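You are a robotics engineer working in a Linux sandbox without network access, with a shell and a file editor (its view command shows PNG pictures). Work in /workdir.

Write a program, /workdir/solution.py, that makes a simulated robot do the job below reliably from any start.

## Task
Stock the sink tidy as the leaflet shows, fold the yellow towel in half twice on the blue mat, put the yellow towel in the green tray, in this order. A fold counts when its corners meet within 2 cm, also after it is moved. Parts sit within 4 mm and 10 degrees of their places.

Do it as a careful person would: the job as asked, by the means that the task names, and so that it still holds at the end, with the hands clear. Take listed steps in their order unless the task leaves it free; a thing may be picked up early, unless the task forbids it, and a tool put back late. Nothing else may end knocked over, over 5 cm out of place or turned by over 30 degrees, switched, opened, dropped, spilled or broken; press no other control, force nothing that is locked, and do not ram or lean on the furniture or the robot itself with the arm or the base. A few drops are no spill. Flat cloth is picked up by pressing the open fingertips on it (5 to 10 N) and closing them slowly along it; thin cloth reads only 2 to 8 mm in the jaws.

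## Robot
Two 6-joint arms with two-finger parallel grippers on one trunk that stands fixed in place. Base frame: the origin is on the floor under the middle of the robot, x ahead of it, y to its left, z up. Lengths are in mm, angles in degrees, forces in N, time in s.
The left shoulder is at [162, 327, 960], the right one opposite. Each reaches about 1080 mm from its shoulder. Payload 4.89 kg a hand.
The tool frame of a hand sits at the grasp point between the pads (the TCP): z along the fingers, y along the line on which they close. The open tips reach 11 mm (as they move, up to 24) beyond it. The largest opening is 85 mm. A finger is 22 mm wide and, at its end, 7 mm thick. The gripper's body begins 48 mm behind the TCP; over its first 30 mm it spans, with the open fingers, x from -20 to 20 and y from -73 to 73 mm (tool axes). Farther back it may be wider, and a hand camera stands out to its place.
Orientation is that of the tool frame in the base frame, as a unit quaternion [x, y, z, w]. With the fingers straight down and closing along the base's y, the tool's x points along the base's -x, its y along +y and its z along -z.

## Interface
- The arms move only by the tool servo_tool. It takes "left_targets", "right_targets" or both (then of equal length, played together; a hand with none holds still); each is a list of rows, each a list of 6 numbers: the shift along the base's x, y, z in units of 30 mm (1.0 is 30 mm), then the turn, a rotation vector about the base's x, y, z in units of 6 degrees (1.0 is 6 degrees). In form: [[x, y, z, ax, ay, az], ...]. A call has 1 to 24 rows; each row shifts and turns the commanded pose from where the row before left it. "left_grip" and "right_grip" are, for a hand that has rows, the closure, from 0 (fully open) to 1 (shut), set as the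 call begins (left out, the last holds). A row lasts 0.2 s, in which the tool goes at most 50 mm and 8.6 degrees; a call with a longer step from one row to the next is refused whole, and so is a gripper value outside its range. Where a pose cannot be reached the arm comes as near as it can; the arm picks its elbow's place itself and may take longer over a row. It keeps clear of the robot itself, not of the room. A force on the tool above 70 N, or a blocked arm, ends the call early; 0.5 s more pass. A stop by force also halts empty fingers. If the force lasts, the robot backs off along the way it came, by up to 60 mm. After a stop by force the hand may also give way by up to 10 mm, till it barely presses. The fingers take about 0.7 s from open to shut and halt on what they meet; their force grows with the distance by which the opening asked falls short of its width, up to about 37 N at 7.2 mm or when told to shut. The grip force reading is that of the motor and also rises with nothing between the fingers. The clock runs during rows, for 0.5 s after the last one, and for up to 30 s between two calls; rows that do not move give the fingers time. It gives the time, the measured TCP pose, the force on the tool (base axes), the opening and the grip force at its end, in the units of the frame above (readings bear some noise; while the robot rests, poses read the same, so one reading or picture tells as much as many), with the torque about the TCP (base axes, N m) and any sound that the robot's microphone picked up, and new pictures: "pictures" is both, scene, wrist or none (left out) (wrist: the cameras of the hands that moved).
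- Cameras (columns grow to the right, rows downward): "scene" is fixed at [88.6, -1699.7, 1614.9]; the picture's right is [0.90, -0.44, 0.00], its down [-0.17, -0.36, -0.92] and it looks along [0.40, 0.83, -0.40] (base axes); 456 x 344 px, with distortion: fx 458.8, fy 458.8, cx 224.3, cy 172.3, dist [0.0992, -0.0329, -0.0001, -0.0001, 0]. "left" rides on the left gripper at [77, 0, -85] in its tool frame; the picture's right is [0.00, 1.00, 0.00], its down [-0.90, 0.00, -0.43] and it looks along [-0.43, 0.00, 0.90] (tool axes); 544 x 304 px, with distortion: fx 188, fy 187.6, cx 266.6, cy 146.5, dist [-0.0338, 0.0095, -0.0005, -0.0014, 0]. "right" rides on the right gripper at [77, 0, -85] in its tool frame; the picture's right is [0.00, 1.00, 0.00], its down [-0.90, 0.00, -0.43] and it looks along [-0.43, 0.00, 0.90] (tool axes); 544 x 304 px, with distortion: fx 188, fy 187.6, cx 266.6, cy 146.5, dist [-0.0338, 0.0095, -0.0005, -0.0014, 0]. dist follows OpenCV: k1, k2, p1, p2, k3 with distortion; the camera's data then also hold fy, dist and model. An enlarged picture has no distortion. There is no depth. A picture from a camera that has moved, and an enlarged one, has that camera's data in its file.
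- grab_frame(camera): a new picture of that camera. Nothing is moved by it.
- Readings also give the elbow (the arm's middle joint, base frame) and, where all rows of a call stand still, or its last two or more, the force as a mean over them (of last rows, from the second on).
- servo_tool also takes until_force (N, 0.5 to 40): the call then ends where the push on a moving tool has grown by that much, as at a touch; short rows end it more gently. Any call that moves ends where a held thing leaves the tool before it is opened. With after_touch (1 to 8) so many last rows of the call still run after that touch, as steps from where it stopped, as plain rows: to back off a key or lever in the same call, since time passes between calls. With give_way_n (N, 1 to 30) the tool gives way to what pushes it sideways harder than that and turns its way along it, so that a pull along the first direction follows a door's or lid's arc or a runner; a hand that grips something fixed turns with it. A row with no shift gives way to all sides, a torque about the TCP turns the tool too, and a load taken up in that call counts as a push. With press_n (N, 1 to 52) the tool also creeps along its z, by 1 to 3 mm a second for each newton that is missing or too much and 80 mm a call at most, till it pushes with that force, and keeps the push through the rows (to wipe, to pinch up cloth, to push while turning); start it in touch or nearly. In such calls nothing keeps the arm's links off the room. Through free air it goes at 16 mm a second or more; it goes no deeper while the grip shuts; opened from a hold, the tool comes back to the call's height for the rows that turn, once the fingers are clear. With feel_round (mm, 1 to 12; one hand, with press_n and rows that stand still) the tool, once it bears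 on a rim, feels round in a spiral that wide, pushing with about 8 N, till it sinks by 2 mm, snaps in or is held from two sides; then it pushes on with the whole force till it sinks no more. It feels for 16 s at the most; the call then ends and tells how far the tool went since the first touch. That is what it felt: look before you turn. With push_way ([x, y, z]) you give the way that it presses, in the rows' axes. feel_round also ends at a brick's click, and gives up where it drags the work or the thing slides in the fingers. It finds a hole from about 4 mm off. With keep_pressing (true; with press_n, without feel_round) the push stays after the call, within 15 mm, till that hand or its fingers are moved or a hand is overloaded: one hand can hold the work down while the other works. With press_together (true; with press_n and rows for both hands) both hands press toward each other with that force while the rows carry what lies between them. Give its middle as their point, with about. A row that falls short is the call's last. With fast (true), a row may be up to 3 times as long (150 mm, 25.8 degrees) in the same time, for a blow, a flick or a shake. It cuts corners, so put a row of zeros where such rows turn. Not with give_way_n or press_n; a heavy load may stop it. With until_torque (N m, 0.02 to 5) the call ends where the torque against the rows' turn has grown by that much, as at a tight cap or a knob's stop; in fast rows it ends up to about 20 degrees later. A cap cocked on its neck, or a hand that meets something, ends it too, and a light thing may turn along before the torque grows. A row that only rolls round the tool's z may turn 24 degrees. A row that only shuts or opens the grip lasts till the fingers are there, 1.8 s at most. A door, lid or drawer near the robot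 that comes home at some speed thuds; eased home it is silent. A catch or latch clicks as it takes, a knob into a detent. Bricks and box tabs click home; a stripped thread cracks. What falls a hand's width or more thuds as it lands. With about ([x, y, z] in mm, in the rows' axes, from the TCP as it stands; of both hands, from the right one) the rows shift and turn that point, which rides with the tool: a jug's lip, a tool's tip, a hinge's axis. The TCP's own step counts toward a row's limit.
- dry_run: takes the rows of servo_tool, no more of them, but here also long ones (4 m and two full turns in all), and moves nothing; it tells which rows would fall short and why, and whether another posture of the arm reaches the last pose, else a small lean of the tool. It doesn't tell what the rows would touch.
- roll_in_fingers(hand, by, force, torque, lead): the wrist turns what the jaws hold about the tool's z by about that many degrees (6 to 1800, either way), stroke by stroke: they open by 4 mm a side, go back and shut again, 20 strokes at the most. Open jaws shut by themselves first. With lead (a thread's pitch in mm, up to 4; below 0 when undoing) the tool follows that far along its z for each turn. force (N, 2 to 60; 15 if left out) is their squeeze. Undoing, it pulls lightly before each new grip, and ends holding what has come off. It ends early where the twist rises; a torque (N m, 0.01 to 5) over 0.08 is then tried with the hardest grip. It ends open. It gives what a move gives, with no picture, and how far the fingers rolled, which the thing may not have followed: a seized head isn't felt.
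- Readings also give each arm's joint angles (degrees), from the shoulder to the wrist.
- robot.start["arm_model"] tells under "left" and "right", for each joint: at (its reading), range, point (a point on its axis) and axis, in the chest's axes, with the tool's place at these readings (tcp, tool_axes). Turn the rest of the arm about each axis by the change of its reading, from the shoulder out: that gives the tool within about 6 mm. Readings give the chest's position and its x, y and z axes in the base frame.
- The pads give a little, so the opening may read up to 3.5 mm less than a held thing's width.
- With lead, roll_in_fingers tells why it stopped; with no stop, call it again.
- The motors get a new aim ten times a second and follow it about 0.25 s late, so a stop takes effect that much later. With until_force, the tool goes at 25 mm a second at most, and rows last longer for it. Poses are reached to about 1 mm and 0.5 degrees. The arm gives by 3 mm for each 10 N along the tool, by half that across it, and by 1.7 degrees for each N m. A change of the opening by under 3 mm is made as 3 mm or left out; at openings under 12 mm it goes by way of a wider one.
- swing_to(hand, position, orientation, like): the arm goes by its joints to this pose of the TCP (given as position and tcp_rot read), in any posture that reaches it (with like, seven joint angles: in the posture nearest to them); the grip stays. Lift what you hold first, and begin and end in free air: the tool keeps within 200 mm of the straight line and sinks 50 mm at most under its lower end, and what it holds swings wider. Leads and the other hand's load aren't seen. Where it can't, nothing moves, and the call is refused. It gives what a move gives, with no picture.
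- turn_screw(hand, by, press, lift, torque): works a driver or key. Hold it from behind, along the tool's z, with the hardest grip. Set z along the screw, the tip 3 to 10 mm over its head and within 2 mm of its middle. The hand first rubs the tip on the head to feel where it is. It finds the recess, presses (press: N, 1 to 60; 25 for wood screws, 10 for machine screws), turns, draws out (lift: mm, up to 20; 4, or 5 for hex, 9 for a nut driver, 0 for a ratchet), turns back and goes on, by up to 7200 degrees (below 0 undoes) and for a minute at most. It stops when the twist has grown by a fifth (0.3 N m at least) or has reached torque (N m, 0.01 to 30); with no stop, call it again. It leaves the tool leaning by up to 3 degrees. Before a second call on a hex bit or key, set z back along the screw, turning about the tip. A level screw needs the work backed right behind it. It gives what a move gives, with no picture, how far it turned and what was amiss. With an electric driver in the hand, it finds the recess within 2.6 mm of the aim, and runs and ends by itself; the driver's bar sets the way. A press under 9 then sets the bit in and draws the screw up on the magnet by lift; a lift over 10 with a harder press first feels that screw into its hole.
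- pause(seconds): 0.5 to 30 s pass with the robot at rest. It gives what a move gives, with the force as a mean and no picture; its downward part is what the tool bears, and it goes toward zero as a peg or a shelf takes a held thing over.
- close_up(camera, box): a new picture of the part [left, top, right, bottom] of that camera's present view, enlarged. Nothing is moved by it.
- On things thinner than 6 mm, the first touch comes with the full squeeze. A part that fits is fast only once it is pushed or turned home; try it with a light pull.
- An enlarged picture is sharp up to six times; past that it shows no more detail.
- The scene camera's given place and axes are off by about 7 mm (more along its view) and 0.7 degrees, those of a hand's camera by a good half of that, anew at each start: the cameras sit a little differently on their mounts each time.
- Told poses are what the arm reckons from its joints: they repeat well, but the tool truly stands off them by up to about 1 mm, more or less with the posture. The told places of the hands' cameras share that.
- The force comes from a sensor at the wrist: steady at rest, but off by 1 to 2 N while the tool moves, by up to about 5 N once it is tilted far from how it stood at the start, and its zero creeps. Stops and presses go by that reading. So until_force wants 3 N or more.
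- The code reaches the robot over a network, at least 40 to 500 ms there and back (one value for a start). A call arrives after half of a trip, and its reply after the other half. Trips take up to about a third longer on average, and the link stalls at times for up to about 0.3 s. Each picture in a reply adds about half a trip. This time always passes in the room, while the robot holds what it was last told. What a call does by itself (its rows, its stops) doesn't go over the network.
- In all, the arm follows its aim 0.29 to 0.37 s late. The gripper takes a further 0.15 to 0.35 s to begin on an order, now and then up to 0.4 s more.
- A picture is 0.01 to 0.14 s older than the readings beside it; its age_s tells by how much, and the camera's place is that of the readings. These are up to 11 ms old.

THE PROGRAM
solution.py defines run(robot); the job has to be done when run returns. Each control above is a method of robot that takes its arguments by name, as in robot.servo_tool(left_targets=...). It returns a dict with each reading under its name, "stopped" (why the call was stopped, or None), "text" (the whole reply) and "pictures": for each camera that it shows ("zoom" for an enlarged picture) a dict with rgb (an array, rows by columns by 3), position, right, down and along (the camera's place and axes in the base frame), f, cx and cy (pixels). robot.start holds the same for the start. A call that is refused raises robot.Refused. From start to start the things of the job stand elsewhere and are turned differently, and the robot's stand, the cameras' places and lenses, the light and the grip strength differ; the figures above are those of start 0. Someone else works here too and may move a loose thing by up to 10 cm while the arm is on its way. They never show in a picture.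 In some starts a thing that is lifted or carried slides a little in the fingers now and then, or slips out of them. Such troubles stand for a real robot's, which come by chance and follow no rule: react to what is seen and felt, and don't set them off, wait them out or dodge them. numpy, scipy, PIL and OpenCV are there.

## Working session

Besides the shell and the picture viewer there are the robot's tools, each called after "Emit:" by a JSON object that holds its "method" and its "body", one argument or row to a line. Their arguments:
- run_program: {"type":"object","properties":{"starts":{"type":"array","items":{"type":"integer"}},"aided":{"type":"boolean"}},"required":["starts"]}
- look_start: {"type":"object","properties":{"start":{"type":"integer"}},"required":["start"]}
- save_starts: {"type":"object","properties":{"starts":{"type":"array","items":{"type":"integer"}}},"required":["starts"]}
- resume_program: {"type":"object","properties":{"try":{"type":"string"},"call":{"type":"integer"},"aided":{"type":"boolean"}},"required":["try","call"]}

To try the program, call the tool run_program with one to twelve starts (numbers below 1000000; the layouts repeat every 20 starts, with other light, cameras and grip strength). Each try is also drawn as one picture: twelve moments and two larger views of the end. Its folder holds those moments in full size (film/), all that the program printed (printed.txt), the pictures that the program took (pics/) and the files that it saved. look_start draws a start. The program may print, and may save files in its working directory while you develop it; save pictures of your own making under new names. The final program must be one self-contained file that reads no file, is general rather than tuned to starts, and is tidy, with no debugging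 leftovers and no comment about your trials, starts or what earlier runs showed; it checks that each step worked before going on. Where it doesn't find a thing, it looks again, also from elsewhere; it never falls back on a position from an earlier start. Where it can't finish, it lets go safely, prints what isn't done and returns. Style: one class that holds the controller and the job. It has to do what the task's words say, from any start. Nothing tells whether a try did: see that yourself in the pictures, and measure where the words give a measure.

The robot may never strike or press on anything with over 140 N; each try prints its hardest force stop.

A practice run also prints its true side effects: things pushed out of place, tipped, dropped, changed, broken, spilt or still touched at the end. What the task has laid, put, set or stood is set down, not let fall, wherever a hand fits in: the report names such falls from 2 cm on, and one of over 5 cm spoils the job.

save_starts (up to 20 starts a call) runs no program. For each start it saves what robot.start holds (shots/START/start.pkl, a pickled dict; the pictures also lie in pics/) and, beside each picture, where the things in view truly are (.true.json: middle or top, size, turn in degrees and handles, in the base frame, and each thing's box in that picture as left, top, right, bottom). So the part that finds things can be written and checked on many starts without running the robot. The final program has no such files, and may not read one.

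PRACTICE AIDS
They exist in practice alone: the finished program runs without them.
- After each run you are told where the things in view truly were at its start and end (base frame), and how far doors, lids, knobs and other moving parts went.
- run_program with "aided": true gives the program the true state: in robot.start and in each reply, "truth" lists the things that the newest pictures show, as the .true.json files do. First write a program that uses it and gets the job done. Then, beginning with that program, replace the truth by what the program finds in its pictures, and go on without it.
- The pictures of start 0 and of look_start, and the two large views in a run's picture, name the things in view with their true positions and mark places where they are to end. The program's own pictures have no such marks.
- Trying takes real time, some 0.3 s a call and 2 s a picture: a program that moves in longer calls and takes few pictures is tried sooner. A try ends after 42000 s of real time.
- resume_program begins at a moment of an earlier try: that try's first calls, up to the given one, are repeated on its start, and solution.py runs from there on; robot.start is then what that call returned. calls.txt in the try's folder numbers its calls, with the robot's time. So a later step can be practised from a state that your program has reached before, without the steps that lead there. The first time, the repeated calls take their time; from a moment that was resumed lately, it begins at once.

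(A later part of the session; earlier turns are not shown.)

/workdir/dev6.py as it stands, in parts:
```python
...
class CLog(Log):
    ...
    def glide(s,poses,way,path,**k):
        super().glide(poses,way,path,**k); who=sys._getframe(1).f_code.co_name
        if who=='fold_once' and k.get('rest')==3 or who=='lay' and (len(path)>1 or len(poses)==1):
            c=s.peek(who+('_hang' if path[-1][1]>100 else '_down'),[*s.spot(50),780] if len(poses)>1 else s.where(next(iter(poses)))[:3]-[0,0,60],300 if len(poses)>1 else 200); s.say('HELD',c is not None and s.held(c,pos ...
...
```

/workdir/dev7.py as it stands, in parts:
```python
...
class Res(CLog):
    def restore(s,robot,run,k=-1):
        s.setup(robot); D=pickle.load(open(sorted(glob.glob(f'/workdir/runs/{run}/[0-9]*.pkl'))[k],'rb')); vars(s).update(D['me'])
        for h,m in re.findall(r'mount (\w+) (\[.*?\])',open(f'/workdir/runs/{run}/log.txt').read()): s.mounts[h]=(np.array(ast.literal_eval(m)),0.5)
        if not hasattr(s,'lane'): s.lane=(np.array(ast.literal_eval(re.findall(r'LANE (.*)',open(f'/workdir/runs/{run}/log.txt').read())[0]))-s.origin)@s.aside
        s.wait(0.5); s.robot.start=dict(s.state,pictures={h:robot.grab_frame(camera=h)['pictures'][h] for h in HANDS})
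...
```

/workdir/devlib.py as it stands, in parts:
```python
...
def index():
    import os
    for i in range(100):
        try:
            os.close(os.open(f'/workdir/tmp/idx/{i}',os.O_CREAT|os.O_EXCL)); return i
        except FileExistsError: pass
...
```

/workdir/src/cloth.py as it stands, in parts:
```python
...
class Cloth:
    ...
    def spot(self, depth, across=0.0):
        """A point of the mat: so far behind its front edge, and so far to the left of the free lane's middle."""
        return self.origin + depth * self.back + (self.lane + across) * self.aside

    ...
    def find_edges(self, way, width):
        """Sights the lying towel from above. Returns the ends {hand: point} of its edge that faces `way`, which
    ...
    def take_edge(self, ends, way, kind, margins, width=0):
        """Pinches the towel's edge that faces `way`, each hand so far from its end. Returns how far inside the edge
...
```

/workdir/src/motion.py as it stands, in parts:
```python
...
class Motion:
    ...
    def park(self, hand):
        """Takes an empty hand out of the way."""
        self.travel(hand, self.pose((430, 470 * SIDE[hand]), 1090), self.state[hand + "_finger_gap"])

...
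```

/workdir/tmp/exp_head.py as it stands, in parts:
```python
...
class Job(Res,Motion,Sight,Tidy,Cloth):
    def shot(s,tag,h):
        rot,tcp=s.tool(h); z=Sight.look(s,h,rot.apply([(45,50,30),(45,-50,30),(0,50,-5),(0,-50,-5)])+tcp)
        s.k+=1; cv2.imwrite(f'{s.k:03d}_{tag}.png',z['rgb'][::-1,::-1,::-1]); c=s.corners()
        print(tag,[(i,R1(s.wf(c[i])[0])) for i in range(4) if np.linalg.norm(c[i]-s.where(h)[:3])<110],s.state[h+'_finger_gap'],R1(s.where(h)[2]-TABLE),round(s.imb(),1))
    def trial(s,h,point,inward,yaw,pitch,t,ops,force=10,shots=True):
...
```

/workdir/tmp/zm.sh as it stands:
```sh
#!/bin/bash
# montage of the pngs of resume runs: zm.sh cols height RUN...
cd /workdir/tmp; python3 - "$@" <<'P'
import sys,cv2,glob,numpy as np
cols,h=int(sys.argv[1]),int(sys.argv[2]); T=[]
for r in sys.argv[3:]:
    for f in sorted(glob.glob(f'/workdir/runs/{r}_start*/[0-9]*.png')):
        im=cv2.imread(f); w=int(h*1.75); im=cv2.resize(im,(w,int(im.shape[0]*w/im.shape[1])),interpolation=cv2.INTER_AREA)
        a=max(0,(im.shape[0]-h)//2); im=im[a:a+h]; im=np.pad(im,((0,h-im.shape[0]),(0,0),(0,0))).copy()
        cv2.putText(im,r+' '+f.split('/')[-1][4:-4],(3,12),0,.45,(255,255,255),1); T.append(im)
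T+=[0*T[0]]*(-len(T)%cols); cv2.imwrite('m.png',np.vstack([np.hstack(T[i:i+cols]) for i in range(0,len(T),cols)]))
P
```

View /workdir/tmp/m.png

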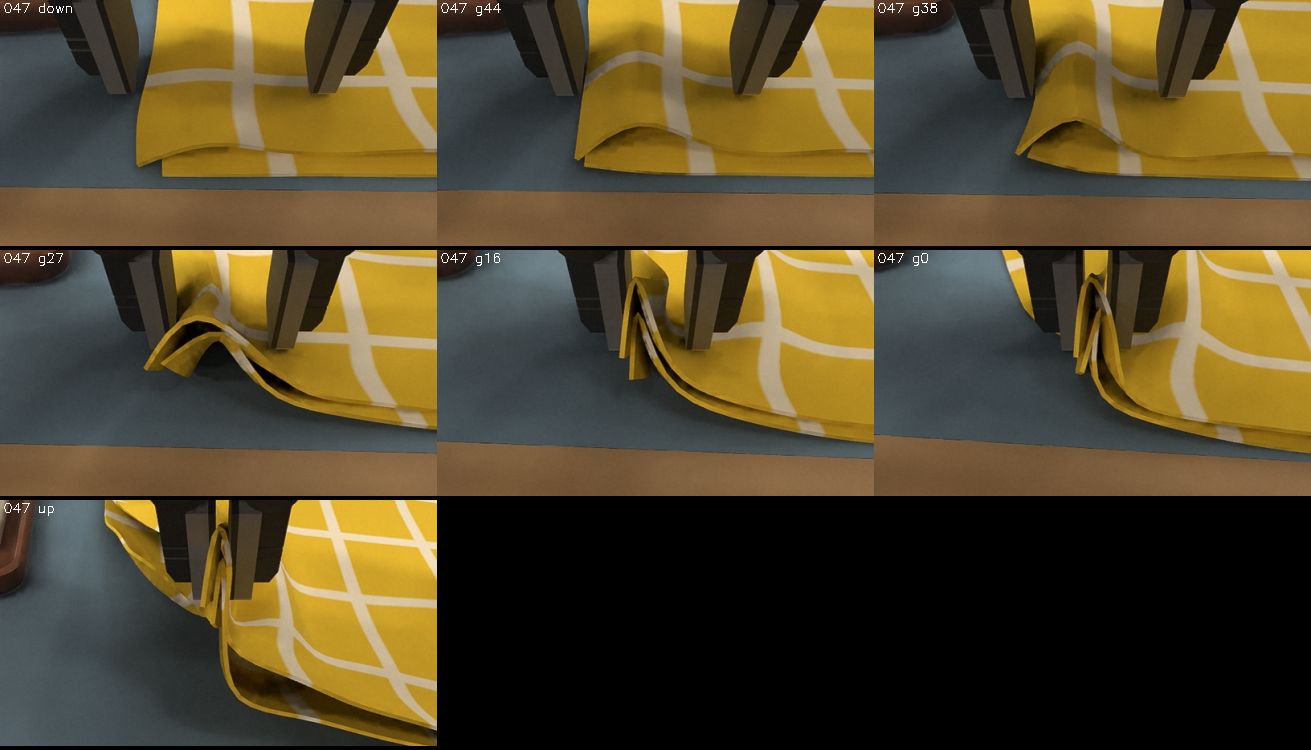

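```bash
cd /workdir; sed -n 250,275p src/cloth.py; for r in runs/046_start*; do echo == $r; grep -n -E "VARIANT|variant|PINCH 38|PINCH 44" $r/log.txt $r/printed.txt | cut -c1-260; done; cat runs/046_start240/solution.py
```

```text
                    break
            elif self.pinch(grip(seen), CORNER):
                return
            else:
                self.let_go([hand], 36)
        raise Trouble("no corner of the towel could be taken")

    def straddle(self, hand, tip, other):
        """Sets the open jaws round a narrow tip of the towel, leaning clear of the other hand's pose. Returns the
        yaw that turns the tip's root towards the other hand in the hang, or None."""
        yaw = self.near_turn(tip[1], self.azimuth(hand, tip[0]), 180)
        self.travel(hand, self.options(hand, self.pose(tip[0], TABLE + 80, yaw))[0][0], 38)
        tip = self.find_tip(hand, tip[0], -self.heading(tip[1]), 30, 30)
        if tip is None:
            return None
        V = self.variant
        axis = tip[1] + (tip[2] / 2 - 8) * V["press"]
        yaw, way = self.near_turn(axis, yaw, 180), self.heading(axis)
        pitches = np.arange(-40, 41, 4.0)
        point = tip[0] + V["depth"] * way - V["press"] * 4 * self.left_of(way)
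        poses = np.array([self.pose(point, TABLE + 1.5 + 11 * abs(np.sin(np.radians(pitch))), yaw, pitch * way) for pitch in pitches])
        apart = self.apart(*((poses, other[None]) if hand == "left" else (other[None], poses)), 38)
        goal = poses[np.argmin(np.abs(pitches) + 4 * np.maximum(0, [[22], [10], [10]] - np.array([apart, *self.room(hand, poses, 38)])).sum(0))]
        self.must(self.move({hand: [goal + [0, 0, 60, 0, 0, 0]]}, gap=16 if V["press"] else 38))
        self.must(self.move({hand: [goal + [0, 0, 15, 0, 0, 0], goal + [0, 0, V["press"], 0, 0, 0]]}, step=16))
        if V["press"]:
== runs/046_start240
runs/046_start240/log.txt:39:PINCH 38 {'r': ([306, 7, 1], [174, 4, -4], 0.0)} t 37.4 call 28
runs/046_start240/log.txt:53:PINCH 38 {'r': ([303, 3, 1], [169, 3, -6], 2.1)} t 56.2 call 40
== runs/046_start241
runs/046_start241/log.txt:42:PINCH 38 {'r': ([315, -6, 2], [175, 8, -6], 1.9)} t 49.1 call 31
runs/046_start241/log.txt:50:    j.survey(); b=j.blocks['brown tray']; j.blocks['things']=(b[0],b[1],(300,150),812); j.fold_towel(); print('done',j.variant)
== runs/046_start242
runs/046_start242/log.txt:40:PINCH 38 {'r': ([319, -9, 2], [174, 7, -6], 2.0)} t 41.9 call 29
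runs/046_start242/log.txt:49:    j.survey(); b=j.blocks['brown tray']; j.blocks['things']=(b[0],b[1],(300,150),812); j.fold_towel(); print('done',j.variant)
== runs/046_start244
runs/046_start244/log.txt:39:PINCH 38 {'r': ([311, 2, 1], [171, 3, -6], 2.3)} t 38.1 call 28
== runs/046_start245
runs/046_start245/log.txt:42:PINCH 38 {'r': ([311, -15, 0], [166, -1, -5], 2.0)} t 49.4 call 31
runs/046_start245/log.txt:58:    j.survey(); b=j.blocks['brown tray']; j.blocks['things']=(b[0],b[1],(300,150),812); j.fold_towel(); print('done',j.variant)
== runs/046_start247
runs/046_start247/log.txt:39:PINCH 38 {'r': ([319, 11, 1], [175, 8, -6], 2.9)} t 41.0 call 28
runs/046_start247/log.txt:48:    j.survey(); b=j.blocks['brown tray']; j.blocks['things']=(b[0],b[1],(300,150),812); j.fold_towel(); print('done',j.variant)
== runs/046_start248
runs/046_start248/log.txt:41:PINCH 38 {'r': ([310, 6, 3], [174, 8, -6], 5.5)} t 50.8 call 30
== runs/046_start249
runs/046_start249/log.txt:42:PINCH 38 {'r': ([318, 12, 2], [175, 12, -4], 1.5)} t 46.8 call 31
runs/046_start249/log.txt:53:    j.survey(); b=j.blocks['brown tray']; j.blocks['things']=(b[0],b[1],(300,150),812); j.fold_towel(); print('done',j.variant)
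== runs/046_start250
runs/046_start250/log.txt:39:PINCH 38 {'r': ([309, -5, 1], [170, 3, -6], 2.8)} t 43.1 call 28
runs/046_start250/log.txt:56:    j.survey(); b=j.blocks['brown tray']; j.blocks['things']=(b[0],b[1],(300,150),812); j.fold_towel(); print('done',j.variant)
== runs/046_start252
runs/046_start252/log.txt:39:PINCH 38 {'r': ([336, 11, 2], [176, 12, -5], 1.7)} t 41.5 call 28
runs/046_start252/log.txt:56:    j.survey(); b=j.blocks['brown tray']; j.blocks['things']=(b[0],b[1],(300,150),812); j.fold_towel(); print('done',j.variant)
== runs/046_start254
runs/046_start254/log.txt:39:PINCH 38 {'r': ([320, 60, 4], [176, 16, -6], 2.4)} t 43.0 call 28
runs/046_start254/log.txt:56:    j.survey(); b=j.blocks['brown tray']; j.blocks['things']=(b[0],b[1],(300,150),812); j.fold_towel(); print('done',j.variant)
== runs/046_start256
runs/046_start256/log.txt:41:PINCH 38 {'r': ([308, 5, 0], [165, -1, -6], 2.5)} t 37.7 call 30
import sys; sys.path.insert(0,'/workdir')
from dev6 import *
class Job(CLog,Motion,Sight,Tidy,Cloth): pass
V=[(0,10,-90),(0,10,-30),(0,10,30),(0,10,90),(0,16,-90),(0,16,0),(0,16,90),(0,5,-30),(0,10,-150),(1,9,-90),(1,14,-90),(1,18,-90)]
def run(robot):
    j=Job(); j.setup(robot); k=index(); j.variant=dict(zip(('press','depth','turn'),V[k]),margin=(16,22)[k%2],hem=(26,36)[k//2%2],left=-999,side=(1,-1)[k%3==1]); j.say('VAR',j.variant)
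    try:
        j.survey(); b=j.blocks['brown tray']; j.blocks['things']=(b[0],b[1],(300,150),812); j.fold_towel(); print('done',j.variant)
    except Exception as e:
        j.say('FAIL',traceback.format_exc()[-900:]); print('FAIL',repr(e)[:90]); j.peek('fail')
```

```bash
cd /workdir; grep -n -B22 -A8 "PINCH 38" runs/046_start256/log.txt | cut -c1-240
```

```text
19- pic 008_spread_outl call 13
20-CORN spread_out [(1.69, 'c1', 4, 1, [-199, -112]), (0.95, 'c3', 111, 0, [58, 150]), (0.64, 'c0', 4, 2, [-74, 7])] c2 [291, -58, 26]
21- pic 009_spread_outl call 14
22-SHEET spread_out [[163, 21, 2], [327, 31, 1], [291, -58, 26], [120, -135, 0]] 0.25 d12,d03 99 162 spread 265 t 12.5 call 14
23-  mv travel 15.9 {'l': [785, -206, 820, -21, 9, -8]} [('l', [131, 17])] ap 318 err [0.3] gap [38.5, 85.3] 
24- pic 010_straddlel call 16
25-TIP straddle l ([163, 20], -13, 52) [(0, [-1, 1, 2])]
26-  mv straddle 17.1 {'l': [794, -208, 806, -13, 23, -5]} [('l', [114, 16])] ap 300 err [0.5] gap [38.5, 85.3] 
27-  mv straddle 18.5 {'l': [794, -208, 746, -13, 23, -5]} [('l', [54, 47])] ap 299 err [0.5] gap [38.5, 85.3] 
28-  mv travel 23.6 {'r': [933, -200, 821, 166, 0, -1]} [('r', [67, 13])] ap 52 err [1.0] gap [38.5, 38.5] 
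29- pic 011_take_firstr call 20
30-CORN best [(1.74, 'c1', 2, 1, [-200, -111])] c2 [291, -58, 27]
31-  mv travel 24.8 {'r': [933, -204, 791, 165, 0, -1]} [('r', [54, 12])] ap 60 err [0.8] gap [38.5, 38.5] 
32-  mv pinch 26.3 {'r': [933, -204, 759, 165, 0, -1]} [('r', [39, 19])] ap 48 err [0.9] gap [38.5, 38.5] 
33-  mv pinch 27.4 {'r': [933, -204, 741, 165, 0, -1]} [('r', [36, 20])] ap 42 err [0.6] gap [38.5, 38.5] 
34-   press 28.6 [[-0.6, 1.7, 39.2, 13.4, 0.4]]
35-   press 29.9 [[-0.6, 1.7, 39.2, 10.8, 0.7]]
36-   press 31.1 [[-0.6, 1.9, 39.2, 9.7, -0.2]]
37-   press 32.6 [[0.0, 2.1, 28.1, 9.0, 0.1]]
38-   press 34.5 [[0.5, 2.9, 15.8, 10.7, 0.0]]
39-   press 36.4 [[1.0, 5.5, 2.5, 9.6, 0.7]]
40-  mv pinch 37.7 {'r': [930, -220, 745, 165, -1, -5]} [('r', [37, 20])] ap 44 err [4.0] gap [38.5, 2.5] 
41:PINCH 38 {'r': ([308, 5, 0], [165, -1, -6], 2.5)} t 37.7 call 30
42-  jaws 0 [(2.2, 31.0)]
43-  mv follow 43.5 {'l': [859, -105, 1160, 30, 30, -20], 'r': [860, -347, 1160, 90, 8, 1]} [('l', [54, 21]), ('r', [38, 14])] ap 32 err [0.3, 2.9] gap [2.2, 2.5] 
44-   ! 45.2 stopped in row 6 (left hand): the force on the tool changed by as much []
45-  mv stretch 45.2 {'l': [859, -45, 1160, 30, 30, -20]} [('l', [314, 26])] ap 186 err [45.9] gap [2.2, 2.5] stopped in row 6 (left hand): the force 
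46-PEEK taut [[235, 131, 415], [237, -129, 417], [226, -61, 39], [307, 101, 105]] 0.09
47-TAUT 253 [-1.6, 2.0] [(0, [6, 0, 3]), (1, [11, 0, 0])]
48-  mv follow 46.4 {'l': [859, -103, 1157, 30, 30, -20], 'r': [860, -348, 1157, 90, 8, 1]} [('l', [312, 27]), ('r', [294, 24])] ap 190 err [0.3, 1.2] gap [2.2, 2.5] 
49-  mv follow 50.7 {'l': [471, -105, 752, 30, 0, 0], 'r': [472, -350, 752, 90, 0, 0]} [('l', [67, 18]), ('r', [67, 15])] ap 151 err [0.7, 0.3] gap [2.2, 2.5] 
```

```bash
cd /workdir; for s in 256 244 240 248; do echo == $s; grep VAR runs/046_start$s/log.txt; grep -n -B14 -A8 "PINCH 50" runs/046_start$s/log.txt | grep -v " pic \| mv " | cut -c1-220 | head -24; done
```

```text
== 256
VAR {'press': 0, 'depth': 10, 'turn': 30, 'margin': 16, 'hem': 36, 'left': -999, 'side': 1}
92-END take_edge r ([211, 157], 1) []
97-   press 117.5 [[-2.2, 2.1, 50.8, 10.5, -0.3], [0.2, 1.7, 51.5, 10.9, -0.8]]
98-   press 118.8 [[-2.1, 2.1, 50.8, 8.9, -0.1], [0.2, 1.3, 51.1, 11.4, -0.4]]
99-   press 120.0 [[-2.1, 2.1, 50.8, 8.9, -0.0], [0.1, 1.3, 51.1, 10.2, -0.5]]
100-   press 121.3 [[-2.2, 2.1, 50.8, 10.6, -0.2], [0.1, 1.1, 50.8, 9.5, -0.0]]
101-   press 123.4 [[-0.2, 2.7, 38.5, 11.0, 0.1], [1.9, 1.3, 39.2, 10.6, 0.4]]
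102-   press 124.8 [[0.7, 3.7, 27.4, 10.1, 0.8], [3.0, 2.1, 28.4, 10.7, -0.4]]
103-   press 126.7 [[1.6, 5.6, 15.1, 9.4, 0.6], [3.6, 3.2, 16.6, 10.0, -0.7]]
104-   press 128.6 [[2.0, 7.6, 7.2, 9.4, 0.8], [3.8, 5.4, 6.8, 11.8, -0.1]]
106:PINCH 50 {'l': ([40, 114, 2], [0, 0, -7], 6.5), 'r': ([180, 116, 3], [0, -16, -6], 6.5)} t 129.9 call 83
109-SHEET fold_twice [[46, 145, 0], [15, -142, 4], [10, -134, 9], [5, 53, 85]] 0.4 d12,d03 11 132 spread 289 t 131.8 call 85
112-END fold_twice l ([10, -141], 6) [(1, [5, -2, 4]), (2, [0, 5, 9])]
114-END fold_twice r ([194, -132], 24) []
== 244
VAR {'press': 0, 'depth': 10, 'turn': -90, 'margin': 16, 'hem': 26, 'left': -999, 'side': 1}
92-END take_edge r ([213, 156], 1) []
97-   press 123.5 [[1.8, 1.8, 51.7, 9.8, 0.1], [-2.2, 1.8, 51.3, 12.3, -0.5]]
98-   press 124.8 [[1.8, 2.0, 51.7, 10.1, -0.2], [-2.1, 1.8, 50.9, 9.5, -0.5]]
99-   press 126.1 [[1.8, 1.9, 51.7, 9.6, -0.3], [-2.2, 1.8, 50.9, 9.6, -0.2]]
100-   press 127.7 [[3.4, 2.1, 39.1, 10.5, 0.5], [-0.5, 1.8, 39.1, 10.3, 0.1]]
101-   press 129.9 [[4.8, 3.2, 24.7, 10.3, -0.1], [0.9, 3.1, 23.9, 10.0, 0.1]]
102-   press 131.8 [[5.3, 4.8, 16.0, 10.8, 0.0], [1.3, 4.4, 14.4, 8.8, 0.1]]
103-   press 133.8 [[5.9, 6.9, 8.0, 10.1, 0.7], [1.3, 7.0, 3.4, 12.3, 0.4]]
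105:PINCH 50 {'l': ([44, 111, 6], [2, 17, -7], 6.8), 'r': ([194, 113, 0], [1, 0, -7], 3.4)} t 135.2 call 81
108-SHEET fold_twice [[17, 54, 73], [7, -137, 3], [2, -132, 7], [15, 56, 78]] 0.34 d12,d03 8 6 spread 207 t 137.1 call 83
111-END fold_twice l ([4, -138], 3) [(1, [3, 1, 3]), (2, [-2, 6, 7])]
113-END fold_twice r ([210, -139], 2) []
== 240
VAR {'press': 0, 'depth': 5, 'turn': -30, 'margin': 22, 'hem': 36, 'left': -999, 'side': -1}
104-END take_edge r ([208, -151], 1) []
109-   press 136.3 [[-0.6, 1.5, 51.3, 11.1, -0.0], [-1.5, 1.7, 51.3, 11.8, -1.2]]
110-   press 137.7 [[-0.6, 1.7, 51.3, 9.9, -0.1], [-1.2, 1.1, 50.7, 9.0, -0.5]]
111-   press 139.1 [[-0.6, 1.7, 51.3, 9.6, 0.1], [-1.1, 1.1, 50.7, 8.9, -0.6]]
112-   press 140.4 [[-0.6, 1.7, 51.3, 9.7, -0.1], [-1.4, 0.8, 51.3, 10.3, -0.1]]
113-   press 142.6 [[1.3, 1.9, 39.3, 10.8, -0.2], [0.3, 0.9, 39.3, 10.6, -0.2]]
114-   press 144.2 [[2.5, 2.5, 27.3, 9.1, -0.0], [1.8, 1.7, 25.5, 10.1, 0.3]]
115-   press 146.1 [[2.9, 3.9, 15.6, 9.8, -0.9], [2.2, 3.3, 15.9, 9.4, -1.1]]
116-   press 148.2 [[3.0, 6.2, 6.9, 11.9, 0.2], [2.4, 5.6, 3.6, 9.9, -0.1]]
118:PINCH 50 {'l': ([47, -103, 2], [-3, 8, 6], 2.4), 'r': ([184, -107, 2], [-2, -8, 6], 3.3)} t 150.2 call 92
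121-SHEET fold_twice [[18, 150, 0], [55, -136, 0], [9, -47, 69], [15, 137, 1]] 0.42 d12,d03 122 13 spread 289 t 152.2 call 94
124-END fold_twice l ([18, 150], 1) [(0, [0, 0, 0]), (3, [-3, -13, 1])]
126-END fold_twice r ([221, 142], 14) []
== 248
VAR {'press': 0, 'depth': 10, 'turn': -30, 'margin': 22, 'hem': 26, 'left': -999, 'side': -1}
93-END take_edge r ([177, -176], 1) []
98-   press 148.4 [[-1.4, 1.8, 51.7, 10.7, -0.6], [0.6, 1.6, 51.1, 13.1, -0.8]]
99-   press 150.0 [[-1.3, 1.4, 51.1, 9.6, -0.3], [0.7, 1.7, 50.7, 10.1, -0.5]]
100-   press 151.7 [[-1.3, 1.4, 51.1, 10.1, -0.5], [0.7, 1.7, 50.7, 9.8, -0.5]]
101-   press 153.3 [[-1.4, 1.1, 51.1, 9.7, -0.2], [0.4, 1.3, 51.1, 9.6, -0.0]]
102-   press 155.1 [[1.0, 1.0, 36.9, 11.2, 0.0], [2.7, 1.8, 36.5, 11.2, 0.1]]
103-   press 156.9 [[1.8, 1.9, 27.6, 9.7, -0.3], [3.5, 2.6, 27.2, 9.0, -0.2]]
104-   press 159.2 [[2.6, 3.4, 15.6, 9.5, 0.1], [4.3, 3.9, 14.8, 9.9, -0.6]]
105-   press 161.5 [[3.0, 5.7, 6.1, 9.7, 0.8], [3.8, 6.2, 5.5, 9.0, -0.6]]
107:PINCH 50 {'l': ([35, -126, 2], [-3, 8, 6], 2.5), 'r': ([150, -132, 3], [-3, -12, 7], 5.1)} t 163.8 call 83
110-SHEET fold_twice [[-6, 23, 0], [31, -151, 7], [17, -85, 72], [11, 105, 0]] 0.4 d12,d03 94 84 spread 257 t 166.1 call 85
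113-END fold_twice l ([4, 110], 14) [(3, [8, -5, 0])]
115-END fold_twice r ([189, 109], 18) []
```

```bash
cd /workdir; grep -n -A6 "PINCH 50" runs/046_start256/log.txt | cut -c1-220
cp solution.py tmp/exp_047.py
python3 - <<'P'
h=open('tmp/exp_head.py').read()
h+='''
    def servo(s,**o):
        r=Motion.servo(s,**o)
        if getattr(s,'film',0) and ('press_n' in o and o['left_grip']!=getattr(s,'lg',0) or s.film==2):
            s.lg=o.get('left_grip'); s.imb=lambda:0; s.shot('g%d'%r['left_finger_gap'],'left')
        return r
def run(robot):
    j=Job(); j.restore(robot,'046_start256',-8); side=j.aside
    held,far=j.find_edges(side,LENGTH/2); j.film=1
    inset,place=j.take_edge(held,side,DOUBLE,{'left':36,'right':20}); j.film=2; j.shot('held','left')
    (poses,way)=place(far); radius=WIDTH/2-inset
    for a,u in ((-.95,.12),(-.88,.27),(-0.8, 0.42), (-0.45, 0.72)): j.glide(poses,way,[(a*radius-WIDTH/2,u*radius)],step=22)
'''
open('solution.py','w').write(h)
P
tail -22 solution.py | head -8
```

```text
106:PINCH 50 {'l': ([40, 114, 2], [0, 0, -7], 6.5), 'r': ([180, 116, 3], [0, -16, -6], 6.5)} t 129.9 call 83
107-  mv follow 131.8 {'l': [657, -179, 814, 2, 0, 0], 'r': [797, -175, 814, 1, -20, -2]} [('l', [36, 74]), ('r', [42, 39])] ap 24 err [3.0, 2.7] gap [2.5, 6.1] 
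108- pic 022_fold_twicel call 85
109-SHEET fold_twice [[46, 145, 0], [15, -142, 4], [10, -134, 9], [5, 53, 85]] 0.4 d12,d03 11 132 spread 289 t 131.8 call 85
110-  mv follow 133.9 {'l': [660, -289, 794, 2, 3, -3], 'r': [801, -285, 794, 1, -16, 0]} [('l', [106, 12]), ('r', [106, 45])] ap 27 err [1.2, 0.9] gap [2.5, 6.1] 
111- pic 023_fold_twicel call 87
112-END fold_twice l ([10, -141], 6) [(1, [5, -2, 4]), (2, [0, 5, 9])]
        if shots: s.shot('down',h)
        for n in ops[1:]:
            if n>g:
                stroke(g,0,-7); stroke(n,0,7+s.tilt(t,n)-s.tilt(t,g),rows((g-n)/2,0)+STILL)
            elif n==0: stroke(0,0,2)
            else: stroke(n,(g-n)/2+5*(n==16),s.tilt(t,n)-s.tilt(t,g)+imb()/2)
            g=n
            if shots: s.shot(f'g{n}',h)
```

Emit:
{"method": "resume_program", "body": {
  "try": "046_start256",
  "call": 66,
  "aided": true
}}

```text
start 256: the program ran to its end; ended at 137 s after 35 calls; force stops 0; side effects: kit towel is still touched; picture: runs/048_start256/film.png
truly, at the start (base frame, mm): white sink tidy middle [842.0, 25.0, 762.0], turned -79.0 degrees; small dish soap bottle middle [950.0, 138.0, 808.0], turned -79.0 degrees; wooden palm brush middle [873.0, 124.0, 775.0], turned 101.0 degrees; black sink stopper middle [801.0, 110.0, 760.0], turned 101.0 degrees; blue scouring block middle [740.0, 99.0, 765.0], turned -79.0 degrees; pink soap bar middle [686.0, 89.0, 764.0], turned -79.0 degrees; yellow towel middle [837.0, -277.0, 760.0], its own corners [[784.0, -205.0, 743.0], [948.0, -194.0, 742.0], [913.0, -283.0, 767.0], [742.0, -361.0, 741.0]], 25% lying open; linen tray top [815.0, -530.0, 744.0], turned -87.0 degrees
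truly, at the end (base frame, mm): white sink tidy middle [842.0, 25.0, 762.0], turned -79.0 degrees; small dish soap bottle middle [950.0, 138.0, 808.0], turned -79.0 degrees; wooden palm brush middle [873.0, 124.0, 775.0], turned 101.0 degrees; black sink stopper middle [801.0, 110.0, 760.0], turned 101.0 degrees; blue scouring block middle [740.0, 99.0, 765.0], turned -79.0 degrees; pink soap bar middle [686.0, 89.0, 764.0], turned -79.0 degrees; yellow towel middle [728.0, -232.0, 758.0], its own corners [[670.0, -87.0, 741.0], [637.0, -368.0, 745.0], [633.0, -359.0, 750.0], [625.0, -179.0, 826.0]], 40% lying open; blue mat top [860.0, -265.0, 740.0], turned -90.0 degrees; small brown tray middle [832.0, 74.0, 746.0], turned -79.0 degrees; sink tidy leaflet middle [1141.0, -25.0, 873.0], turned -93.0 degrees; green tray middle [815.0, -530.0, 754.0], turned -87.0 degrees; brown pizza box left lid wing middle [958.0, -1.0, 471.0], turned to 0.0 degrees (shut 90.0, open 0.0)
truly, parts that move: brown pizza box left lid wing turns from 90 (shut) to 0 (open) degrees: 0 at the start, 0 to 0 on the way, 0 at the end; brown pizza box lid turns from 90 (shut) to 0 (open) degrees: 0 at the start, 0 to 0 on the way, 0 at the end; brown pizza box lid flap turns from 90 (shut) to 0 (open) degrees: 0 at the start, 0 to 0 on the way, 0 at the end
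g50 [(0, [3.2, 151.8, 0.0]), (3, [5.2, 157.8, 0.0])] 50.8 -2.2 0
g38 [(0, [3.2, 146.8, 5.0]), (3, [4.2, 148.8, 3.0])] 38.5 -0.1 0
g27 [(0, [5.2, 146.8, 3.0]), (3, [6.2, 142.8, 6.0])] 27.4 0.7 0
g15 [(0, [16.2, 138.8, 1.0]), (3, [12.1, 135.8, 8.0])] 15.1 1.5 0
g7 [(0, [22.1, 134.7, 0.0]), (3, [14.1, 130.8, 11.0])] 7.6 1.6 0
held [(0, [20.1, 133.8, 0.0]), (3, [12.1, 128.8, 12.0])] 7.2 2.6 0
g2 [(0, [5.0, 101.8, 31.0]), (3, [1.0, 97.8, 20.0])] 2.5 10.3 0
g2 [(0, [3.2, 149.8, 0.0]), (3, [1.9, 92.8, 38.0])] 2.5 27.1 0
g2 [(0, [7.2, 151.8, 0.0]), (3, [3.9, 83.8, 54.0])] 2.5 43.2 0
g2 [(3, [3.7, 47.8, 85.0])] 2.5 74.1 0
```

```bash
cd /workdir; bash tmp/zm.sh 3 250 048
```

```text
(no output)
```

View /workdir/tmp/m.png

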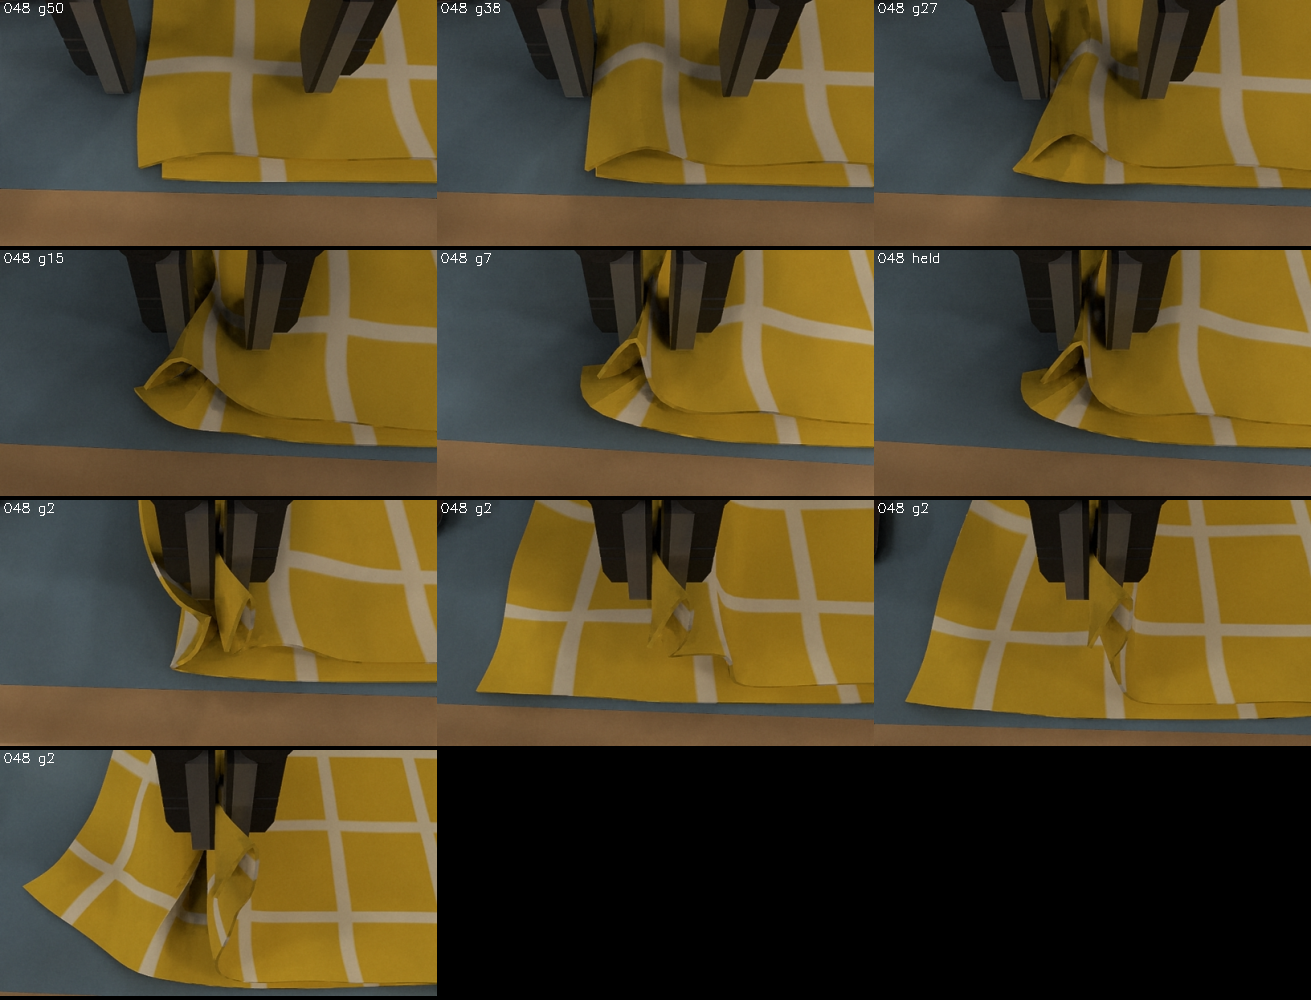

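```bash
cd /workdir; grep -n -A12 "def index" devlib.py; rm -f tmp/idx/*
python3 - <<'P'
h=open('tmp/exp_head.py').read().replace("if shots: s.shot('down',h)","").replace("if shots: s.shot(f'g{n}',h)","if n in shots: s.shot(f'g{n}',h)")
h+='''
V=[(36,0,(66,60,54,46,38,27,16,0),10,(46,27)),(22,0,(50,38,27,16,0),10,(27,16)),(36,0,(50,44,38,32,27,16,0),10,(27,16)),(36,0,(50,38,27,16,0),20,(27,16)),(22,0,(66,54,42,29,16,0),10,(42,16))]
def run(robot):
    j=Job(); j.restore(robot,'046_start256',-8); j.park('right'); m,p,ops,f,sh=V[index()]; print(m,p,ops,f)
    j.trial('left',j.spot(3+m,157+5),-j.aside,0,p,2.1,ops,f,sh)
'''
open('solution.py','w').write(h)
P
```

```text
82:def index():
83-    import os
84-    for i in range(100):
85-        try:
86-            os.close(os.open(f'/workdir/tmp/idx/{i}',os.O_CREAT|os.O_EXCL)); return i
87-        except FileExistsError: pass
88-def unit(a): return np.array([np.cos(np.radians(a)),np.sin(np.radians(a)),0])
89-Z=[[0]*6]
90-
91-def ortho(p,c,half,z=741,s=1.0):
92-    "top view, rows = -x (far is up), columns = -y"
93-    n=int(2*half/s); i,j=np.mgrid[:n,:n]
94-    X=np.c_[c[0]+half-i.ravel()*s,c[1]+half-j.ravel()*s,np.full(n*n,z)]
```

Emit:
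{"method": "resume_program", "body": {
  "try": "046_start256",
  "call": 66,
  "aided": true
}}

```text
start 256: the program ran to its end; ended at 134 s after 22 calls; force stops 0; side effects: kit towel is still touched; picture: runs/049_start256/film.png
truly, at the start (base frame, mm): white sink tidy middle [842.0, 25.0, 762.0], turned -79.0 degrees; small dish soap bottle middle [950.0, 138.0, 808.0], turned -79.0 degrees; wooden palm brush middle [873.0, 124.0, 775.0], turned 101.0 degrees; black sink stopper middle [801.0, 110.0, 760.0], turned 101.0 degrees; blue scouring block middle [740.0, 99.0, 765.0], turned -79.0 degrees; pink soap bar middle [686.0, 89.0, 764.0], turned -79.0 degrees; yellow towel middle [837.0, -277.0, 760.0], its own corners [[784.0, -205.0, 743.0], [948.0, -194.0, 742.0], [913.0, -283.0, 767.0], [742.0, -361.0, 741.0]], 25% lying open; linen tray top [815.0, -530.0, 744.0], turned -87.0 degrees
truly, at the end (base frame, mm): white sink tidy middle [842.0, 25.0, 762.0], turned -79.0 degrees; small dish soap bottle middle [950.0, 138.0, 808.0], turned -79.0 degrees; wooden palm brush middle [873.0, 124.0, 775.0], turned 101.0 degrees; black sink stopper middle [801.0, 110.0, 760.0], turned 101.0 degrees; blue scouring block middle [740.0, 99.0, 765.0], turned -79.0 degrees; pink soap bar middle [686.0, 89.0, 764.0], turned -79.0 degrees; yellow towel middle [721.0, -225.0, 750.0], its own corners [[625.0, -135.0, 775.0], [631.0, -369.0, 745.0], [624.0, -361.0, 750.0], [631.0, -133.0, 768.0]], 45% lying open; blue mat top [860.0, -265.0, 740.0], turned -90.0 degrees; linen tray top [815.0, -530.0, 744.0], turned -87.0 degrees; small brown tray middle [832.0, 74.0, 746.0], turned -79.0 degrees; green tray middle [815.0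, -530.0, 754.0], turned -87.0 degrees
truly, parts that move: brown pizza box left lid wing turns from 90 (shut) to 0 (open) degrees: 0 at the start, 0 to 0 on the way, 0 at the end
36 0 (66, 60, 54, 46, 38, 27, 16, 0) 10
g46 [(0, [5.2, 138.8, 3.0]), (3, [7.2, 139.8, 1.0])] 46.8 -1.7 0.0
g27 [(0, [7.1, 125.8, 4.0]), (3, [9.1, 126.8, 2.0])] 25.6 0.7 0.5
up [(0, [3.9, 91.8, 34.0]), (3, [9.9, 93.8, 27.0])] 3.6 35.3 -1.1
```

Emit:
{"method": "resume_program", "body": {
  "try": "046_start256",
  "call": 66,
  "aided": true
}}

```text
start 256: the program ran to its end; ended at 127 s after 17 calls; force stops 0; side effects: kit towel is still touched; picture: runs/050_start256/film.png
truly, at the start (base frame, mm): white sink tidy middle [842.0, 25.0, 762.0], turned -79.0 degrees; small dish soap bottle middle [950.0, 138.0, 808.0], turned -79.0 degrees; wooden palm brush middle [873.0, 124.0, 775.0], turned 101.0 degrees; black sink stopper middle [801.0, 110.0, 760.0], turned 101.0 degrees; blue scouring block middle [740.0, 99.0, 765.0], turned -79.0 degrees; pink soap bar middle [686.0, 89.0, 764.0], turned -79.0 degrees; yellow towel middle [837.0, -277.0, 760.0], its own corners [[784.0, -205.0, 743.0], [948.0, -194.0, 742.0], [913.0, -283.0, 767.0], [742.0, -361.0, 741.0]], 25% lying open; linen tray top [815.0, -530.0, 744.0], turned -87.0 degrees
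truly, at the end (base frame, mm): white sink tidy middle [842.0, 25.0, 762.0], turned -79.0 degrees; small dish soap bottle middle [950.0, 138.0, 808.0], turned -79.0 degrees; wooden palm brush middle [873.0, 124.0, 775.0], turned 101.0 degrees; black sink stopper middle [801.0, 110.0, 760.0], turned 101.0 degrees; blue scouring block middle [740.0, 99.0, 765.0], turned -79.0 degrees; pink soap bar middle [686.0, 89.0, 764.0], turned -79.0 degrees; yellow towel middle [719.0, -222.0, 748.0], its own corners [[634.0, -117.0, 775.0], [631.0, -371.0, 745.0], [625.0, -363.0, 749.0], [626.0, -121.0, 778.0]], 47% lying open; blue mat top [860.0, -265.0, 740.0], turned -90.0 degrees; linen tray top [815.0, -530.0, 744.0], turned -87.0 degrees; small brown tray middle [832.0, 74.0, 746.0], turned -79.0 degrees; green tray middle [815.0, -530.0, 754.0], turned -87.0 degrees
truly, parts that move: brown pizza box left lid wing turns from 90 (shut) to 0 (open) degrees: 0 at the start, 0 to 0 on the way, 0 at the end
22 0 (50, 38, 27, 16, 0) 10
g27 [(0, [6.2, 138.8, 0.0]), (3, [6.1, 136.8, 2.0])] 26.6 1.0 0.3
g16 [(0, [11.1, 123.8, 0.0]), (3, [7.1, 121.8, 1.0])] 15.8 1.5 0.4
up [(0, [13.0, 109.8, 34.0]), (3, [5.0, 105.8, 37.0])] 2.9 36.7 -1.2
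```

Emit:
{"method": "resume_program", "body": {
  "try": "046_start256",
  "call": 66,
  "aided": true
}}

```text
start 256: the program ran to its end; ended at 129 s after 19 calls; force stops 0; side effects: kit towel is still touched; picture: runs/051_start256/film.png
truly, at the start (base frame, mm): white sink tidy middle [842.0, 25.0, 762.0], turned -79.0 degrees; small dish soap bottle middle [950.0, 138.0, 808.0], turned -79.0 degrees; wooden palm brush middle [873.0, 124.0, 775.0], turned 101.0 degrees; black sink stopper middle [801.0, 110.0, 760.0], turned 101.0 degrees; blue scouring block middle [740.0, 99.0, 765.0], turned -79.0 degrees; pink soap bar middle [686.0, 89.0, 764.0], turned -79.0 degrees; yellow towel middle [837.0, -277.0, 760.0], its own corners [[784.0, -205.0, 743.0], [948.0, -194.0, 742.0], [913.0, -283.0, 767.0], [742.0, -361.0, 741.0]], 25% lying open; linen tray top [815.0, -530.0, 744.0], turned -87.0 degrees
truly, at the end (base frame, mm): white sink tidy middle [842.0, 25.0, 762.0], turned -79.0 degrees; small dish soap bottle middle [950.0, 138.0, 808.0], turned -79.0 degrees; wooden palm brush middle [873.0, 124.0, 775.0], turned 101.0 degrees; black sink stopper middle [801.0, 110.0, 760.0], turned 101.0 degrees; blue scouring block middle [740.0, 99.0, 765.0], turned -79.0 degrees; pink soap bar middle [686.0, 89.0, 764.0], turned -79.0 degrees; yellow towel middle [719.0, -221.0, 748.0], its own corners [[645.0, -92.0, 782.0], [632.0, -370.0, 745.0], [625.0, -362.0, 749.0], [636.0, -105.0, 779.0]], 46% lying open; blue mat top [860.0, -265.0, 740.0], turned -90.0 degrees; linen tray top [815.0, -530.0, 744.0], turned -87.0 degrees; small brown tray middle [832.0, 74.0, 746.0], turned -79.0 degrees; green tray middle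 [815.0, -530.0, 754.0], turned -87.0 degrees
truly, parts that move: brown pizza box left lid wing turns from 90 (shut) to 0 (open) degrees: 0 at the start, 0 to 0 on the way, 0 at the end
36 0 (50, 44, 38, 32, 27, 16, 0) 10
g27 [(0, [6.2, 147.8, 0.0]), (3, [8.2, 143.8, 2.0])] 27.4 0.8 0.4
g16 [(0, [15.2, 138.8, 1.0]), (3, [11.1, 134.8, 5.0])] 15.1 1.4 0.8
up [(0, [24.1, 134.7, 41.0]), (3, [15.1, 121.8, 38.0])] 2.9 36.2 0.8
```

Emit:
{"method": "resume_program", "body": {
  "try": "046_start256",
  "call": 66,
  "aided": true
}}

```text
start 256: the program ran to its end; ended at 130 s after 19 calls; force stops 0; side effects: kit towel is still touched; picture: runs/052_start256/film.png
truly, at the start (base frame, mm): white sink tidy middle [842.0, 25.0, 762.0], turned -79.0 degrees; small dish soap bottle middle [950.0, 138.0, 808.0], turned -79.0 degrees; wooden palm brush middle [873.0, 124.0, 775.0], turned 101.0 degrees; black sink stopper middle [801.0, 110.0, 760.0], turned 101.0 degrees; blue scouring block middle [740.0, 99.0, 765.0], turned -79.0 degrees; pink soap bar middle [686.0, 89.0, 764.0], turned -79.0 degrees; yellow towel middle [837.0, -277.0, 760.0], its own corners [[784.0, -205.0, 743.0], [948.0, -194.0, 742.0], [913.0, -283.0, 767.0], [742.0, -361.0, 741.0]], 25% lying open; linen tray top [815.0, -530.0, 744.0], turned -87.0 degrees
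truly, at the end (base frame, mm): white sink tidy middle [842.0, 25.0, 762.0], turned -79.0 degrees; small dish soap bottle middle [950.0, 138.0, 808.0], turned -79.0 degrees; wooden palm brush middle [873.0, 124.0, 775.0], turned 101.0 degrees; black sink stopper middle [801.0, 110.0, 760.0], turned 101.0 degrees; blue scouring block middle [740.0, 99.0, 765.0], turned -79.0 degrees; pink soap bar middle [686.0, 89.0, 764.0], turned -79.0 degrees; yellow towel middle [717.0, -217.0, 748.0], its own corners [[642.0, -84.0, 771.0], [626.0, -362.0, 745.0], [619.0, -354.0, 748.0], [634.0, -109.0, 778.0]], 44% lying open; blue mat top [860.0, -265.0, 740.0], turned -90.0 degrees; linen tray top [815.0, -530.0, 744.0], turned -87.0 degrees; small brown tray middle [832.0, 74.0, 746.0], turned -79.0 degrees; green tray middle [815.0, -530.0, 754.0], turned -87.0 degrees
truly, parts that move: brown pizza box left lid wing turns from 90 (shut) to 0 (open) degrees: 0 at the start, 0 to 0 on the way, 0 at the end
36 0 (50, 38, 27, 16, 0) 20
g27 [(0, [12.2, 147.8, 1.0]), (3, [9.2, 138.8, 6.0])] 28.8 0.1 -0.4
g16 [(0, [21.2, 141.7, 0.0]), (3, [13.1, 134.8, 8.0])] 17.6 0.8 -0.3
up [(0, [21.2, 142.7, 30.0]), (3, [13.1, 117.8, 37.0])] 2.9 30.5 0.8
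```

Emit:
{"method": "resume_program", "body": {
  "try": "046_start256",
  "call": 66,
  "aided": true
}}

```text
start 256: the program ran to its end; ended at 129 s after 19 calls; force stops 0; side effects: kit towel is still touched; picture: runs/053_start256/film.png
truly, at the start (base frame, mm): white sink tidy middle [842.0, 25.0, 762.0], turned -79.0 degrees; small dish soap bottle middle [950.0, 138.0, 808.0], turned -79.0 degrees; wooden palm brush middle [873.0, 124.0, 775.0], turned 101.0 degrees; black sink stopper middle [801.0, 110.0, 760.0], turned 101.0 degrees; blue scouring block middle [740.0, 99.0, 765.0], turned -79.0 degrees; pink soap bar middle [686.0, 89.0, 764.0], turned -79.0 degrees; yellow towel middle [837.0, -277.0, 760.0], its own corners [[784.0, -205.0, 743.0], [948.0, -194.0, 742.0], [913.0, -283.0, 767.0], [742.0, -361.0, 741.0]], 25% lying open; linen tray top [815.0, -530.0, 744.0], turned -87.0 degrees
truly, at the end (base frame, mm): white sink tidy middle [842.0, 25.0, 762.0], turned -79.0 degrees; small dish soap bottle middle [950.0, 138.0, 808.0], turned -79.0 degrees; wooden palm brush middle [873.0, 124.0, 775.0], turned 101.0 degrees; black sink stopper middle [801.0, 110.0, 760.0], turned 101.0 degrees; blue scouring block middle [740.0, 99.0, 765.0], turned -79.0 degrees; pink soap bar middle [686.0, 89.0, 764.0], turned -79.0 degrees; yellow towel middle [723.0, -221.0, 745.0], its own corners [[620.0, -81.0, 741.0], [630.0, -369.0, 745.0], [624.0, -361.0, 750.0], [627.0, -134.0, 776.0]], 50% lying open; blue mat top [860.0, -265.0, 740.0], turned -90.0 degrees; linen tray top [815.0, -530.0, 744.0], turned -87.0 degrees; small brown tray middle [832.0, 74.0, 746.0], turned -79.0 degrees; green tray middle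 [815.0, -530.0, 754.0], turned -87.0 degrees
truly, parts that move: brown pizza box left lid wing turns from 90 (shut) to 0 (open) degrees: 0 at the start, 0 to 0 on the way, 0 at the end
22 0 (66, 54, 42, 29, 16, 0) 10
g42 [(0, [4.1, 133.8, 3.0]), (3, [7.1, 133.8, 1.0])] 40.7 -0.6 0.3
g16 [(0, [5.0, 106.8, 3.0]), (3, [7.0, 107.8, 1.0])] 16.6 1.5 0.8
up [(0, [-0.8, 145.9, 0.0]), (3, [5.9, 92.8, 35.0])] 13.0 37.1 -1.2
```

```bash
cd /workdir; bash tmp/zm.sh 3 220 049 050 051 052 053
```

```text
(no output)
```

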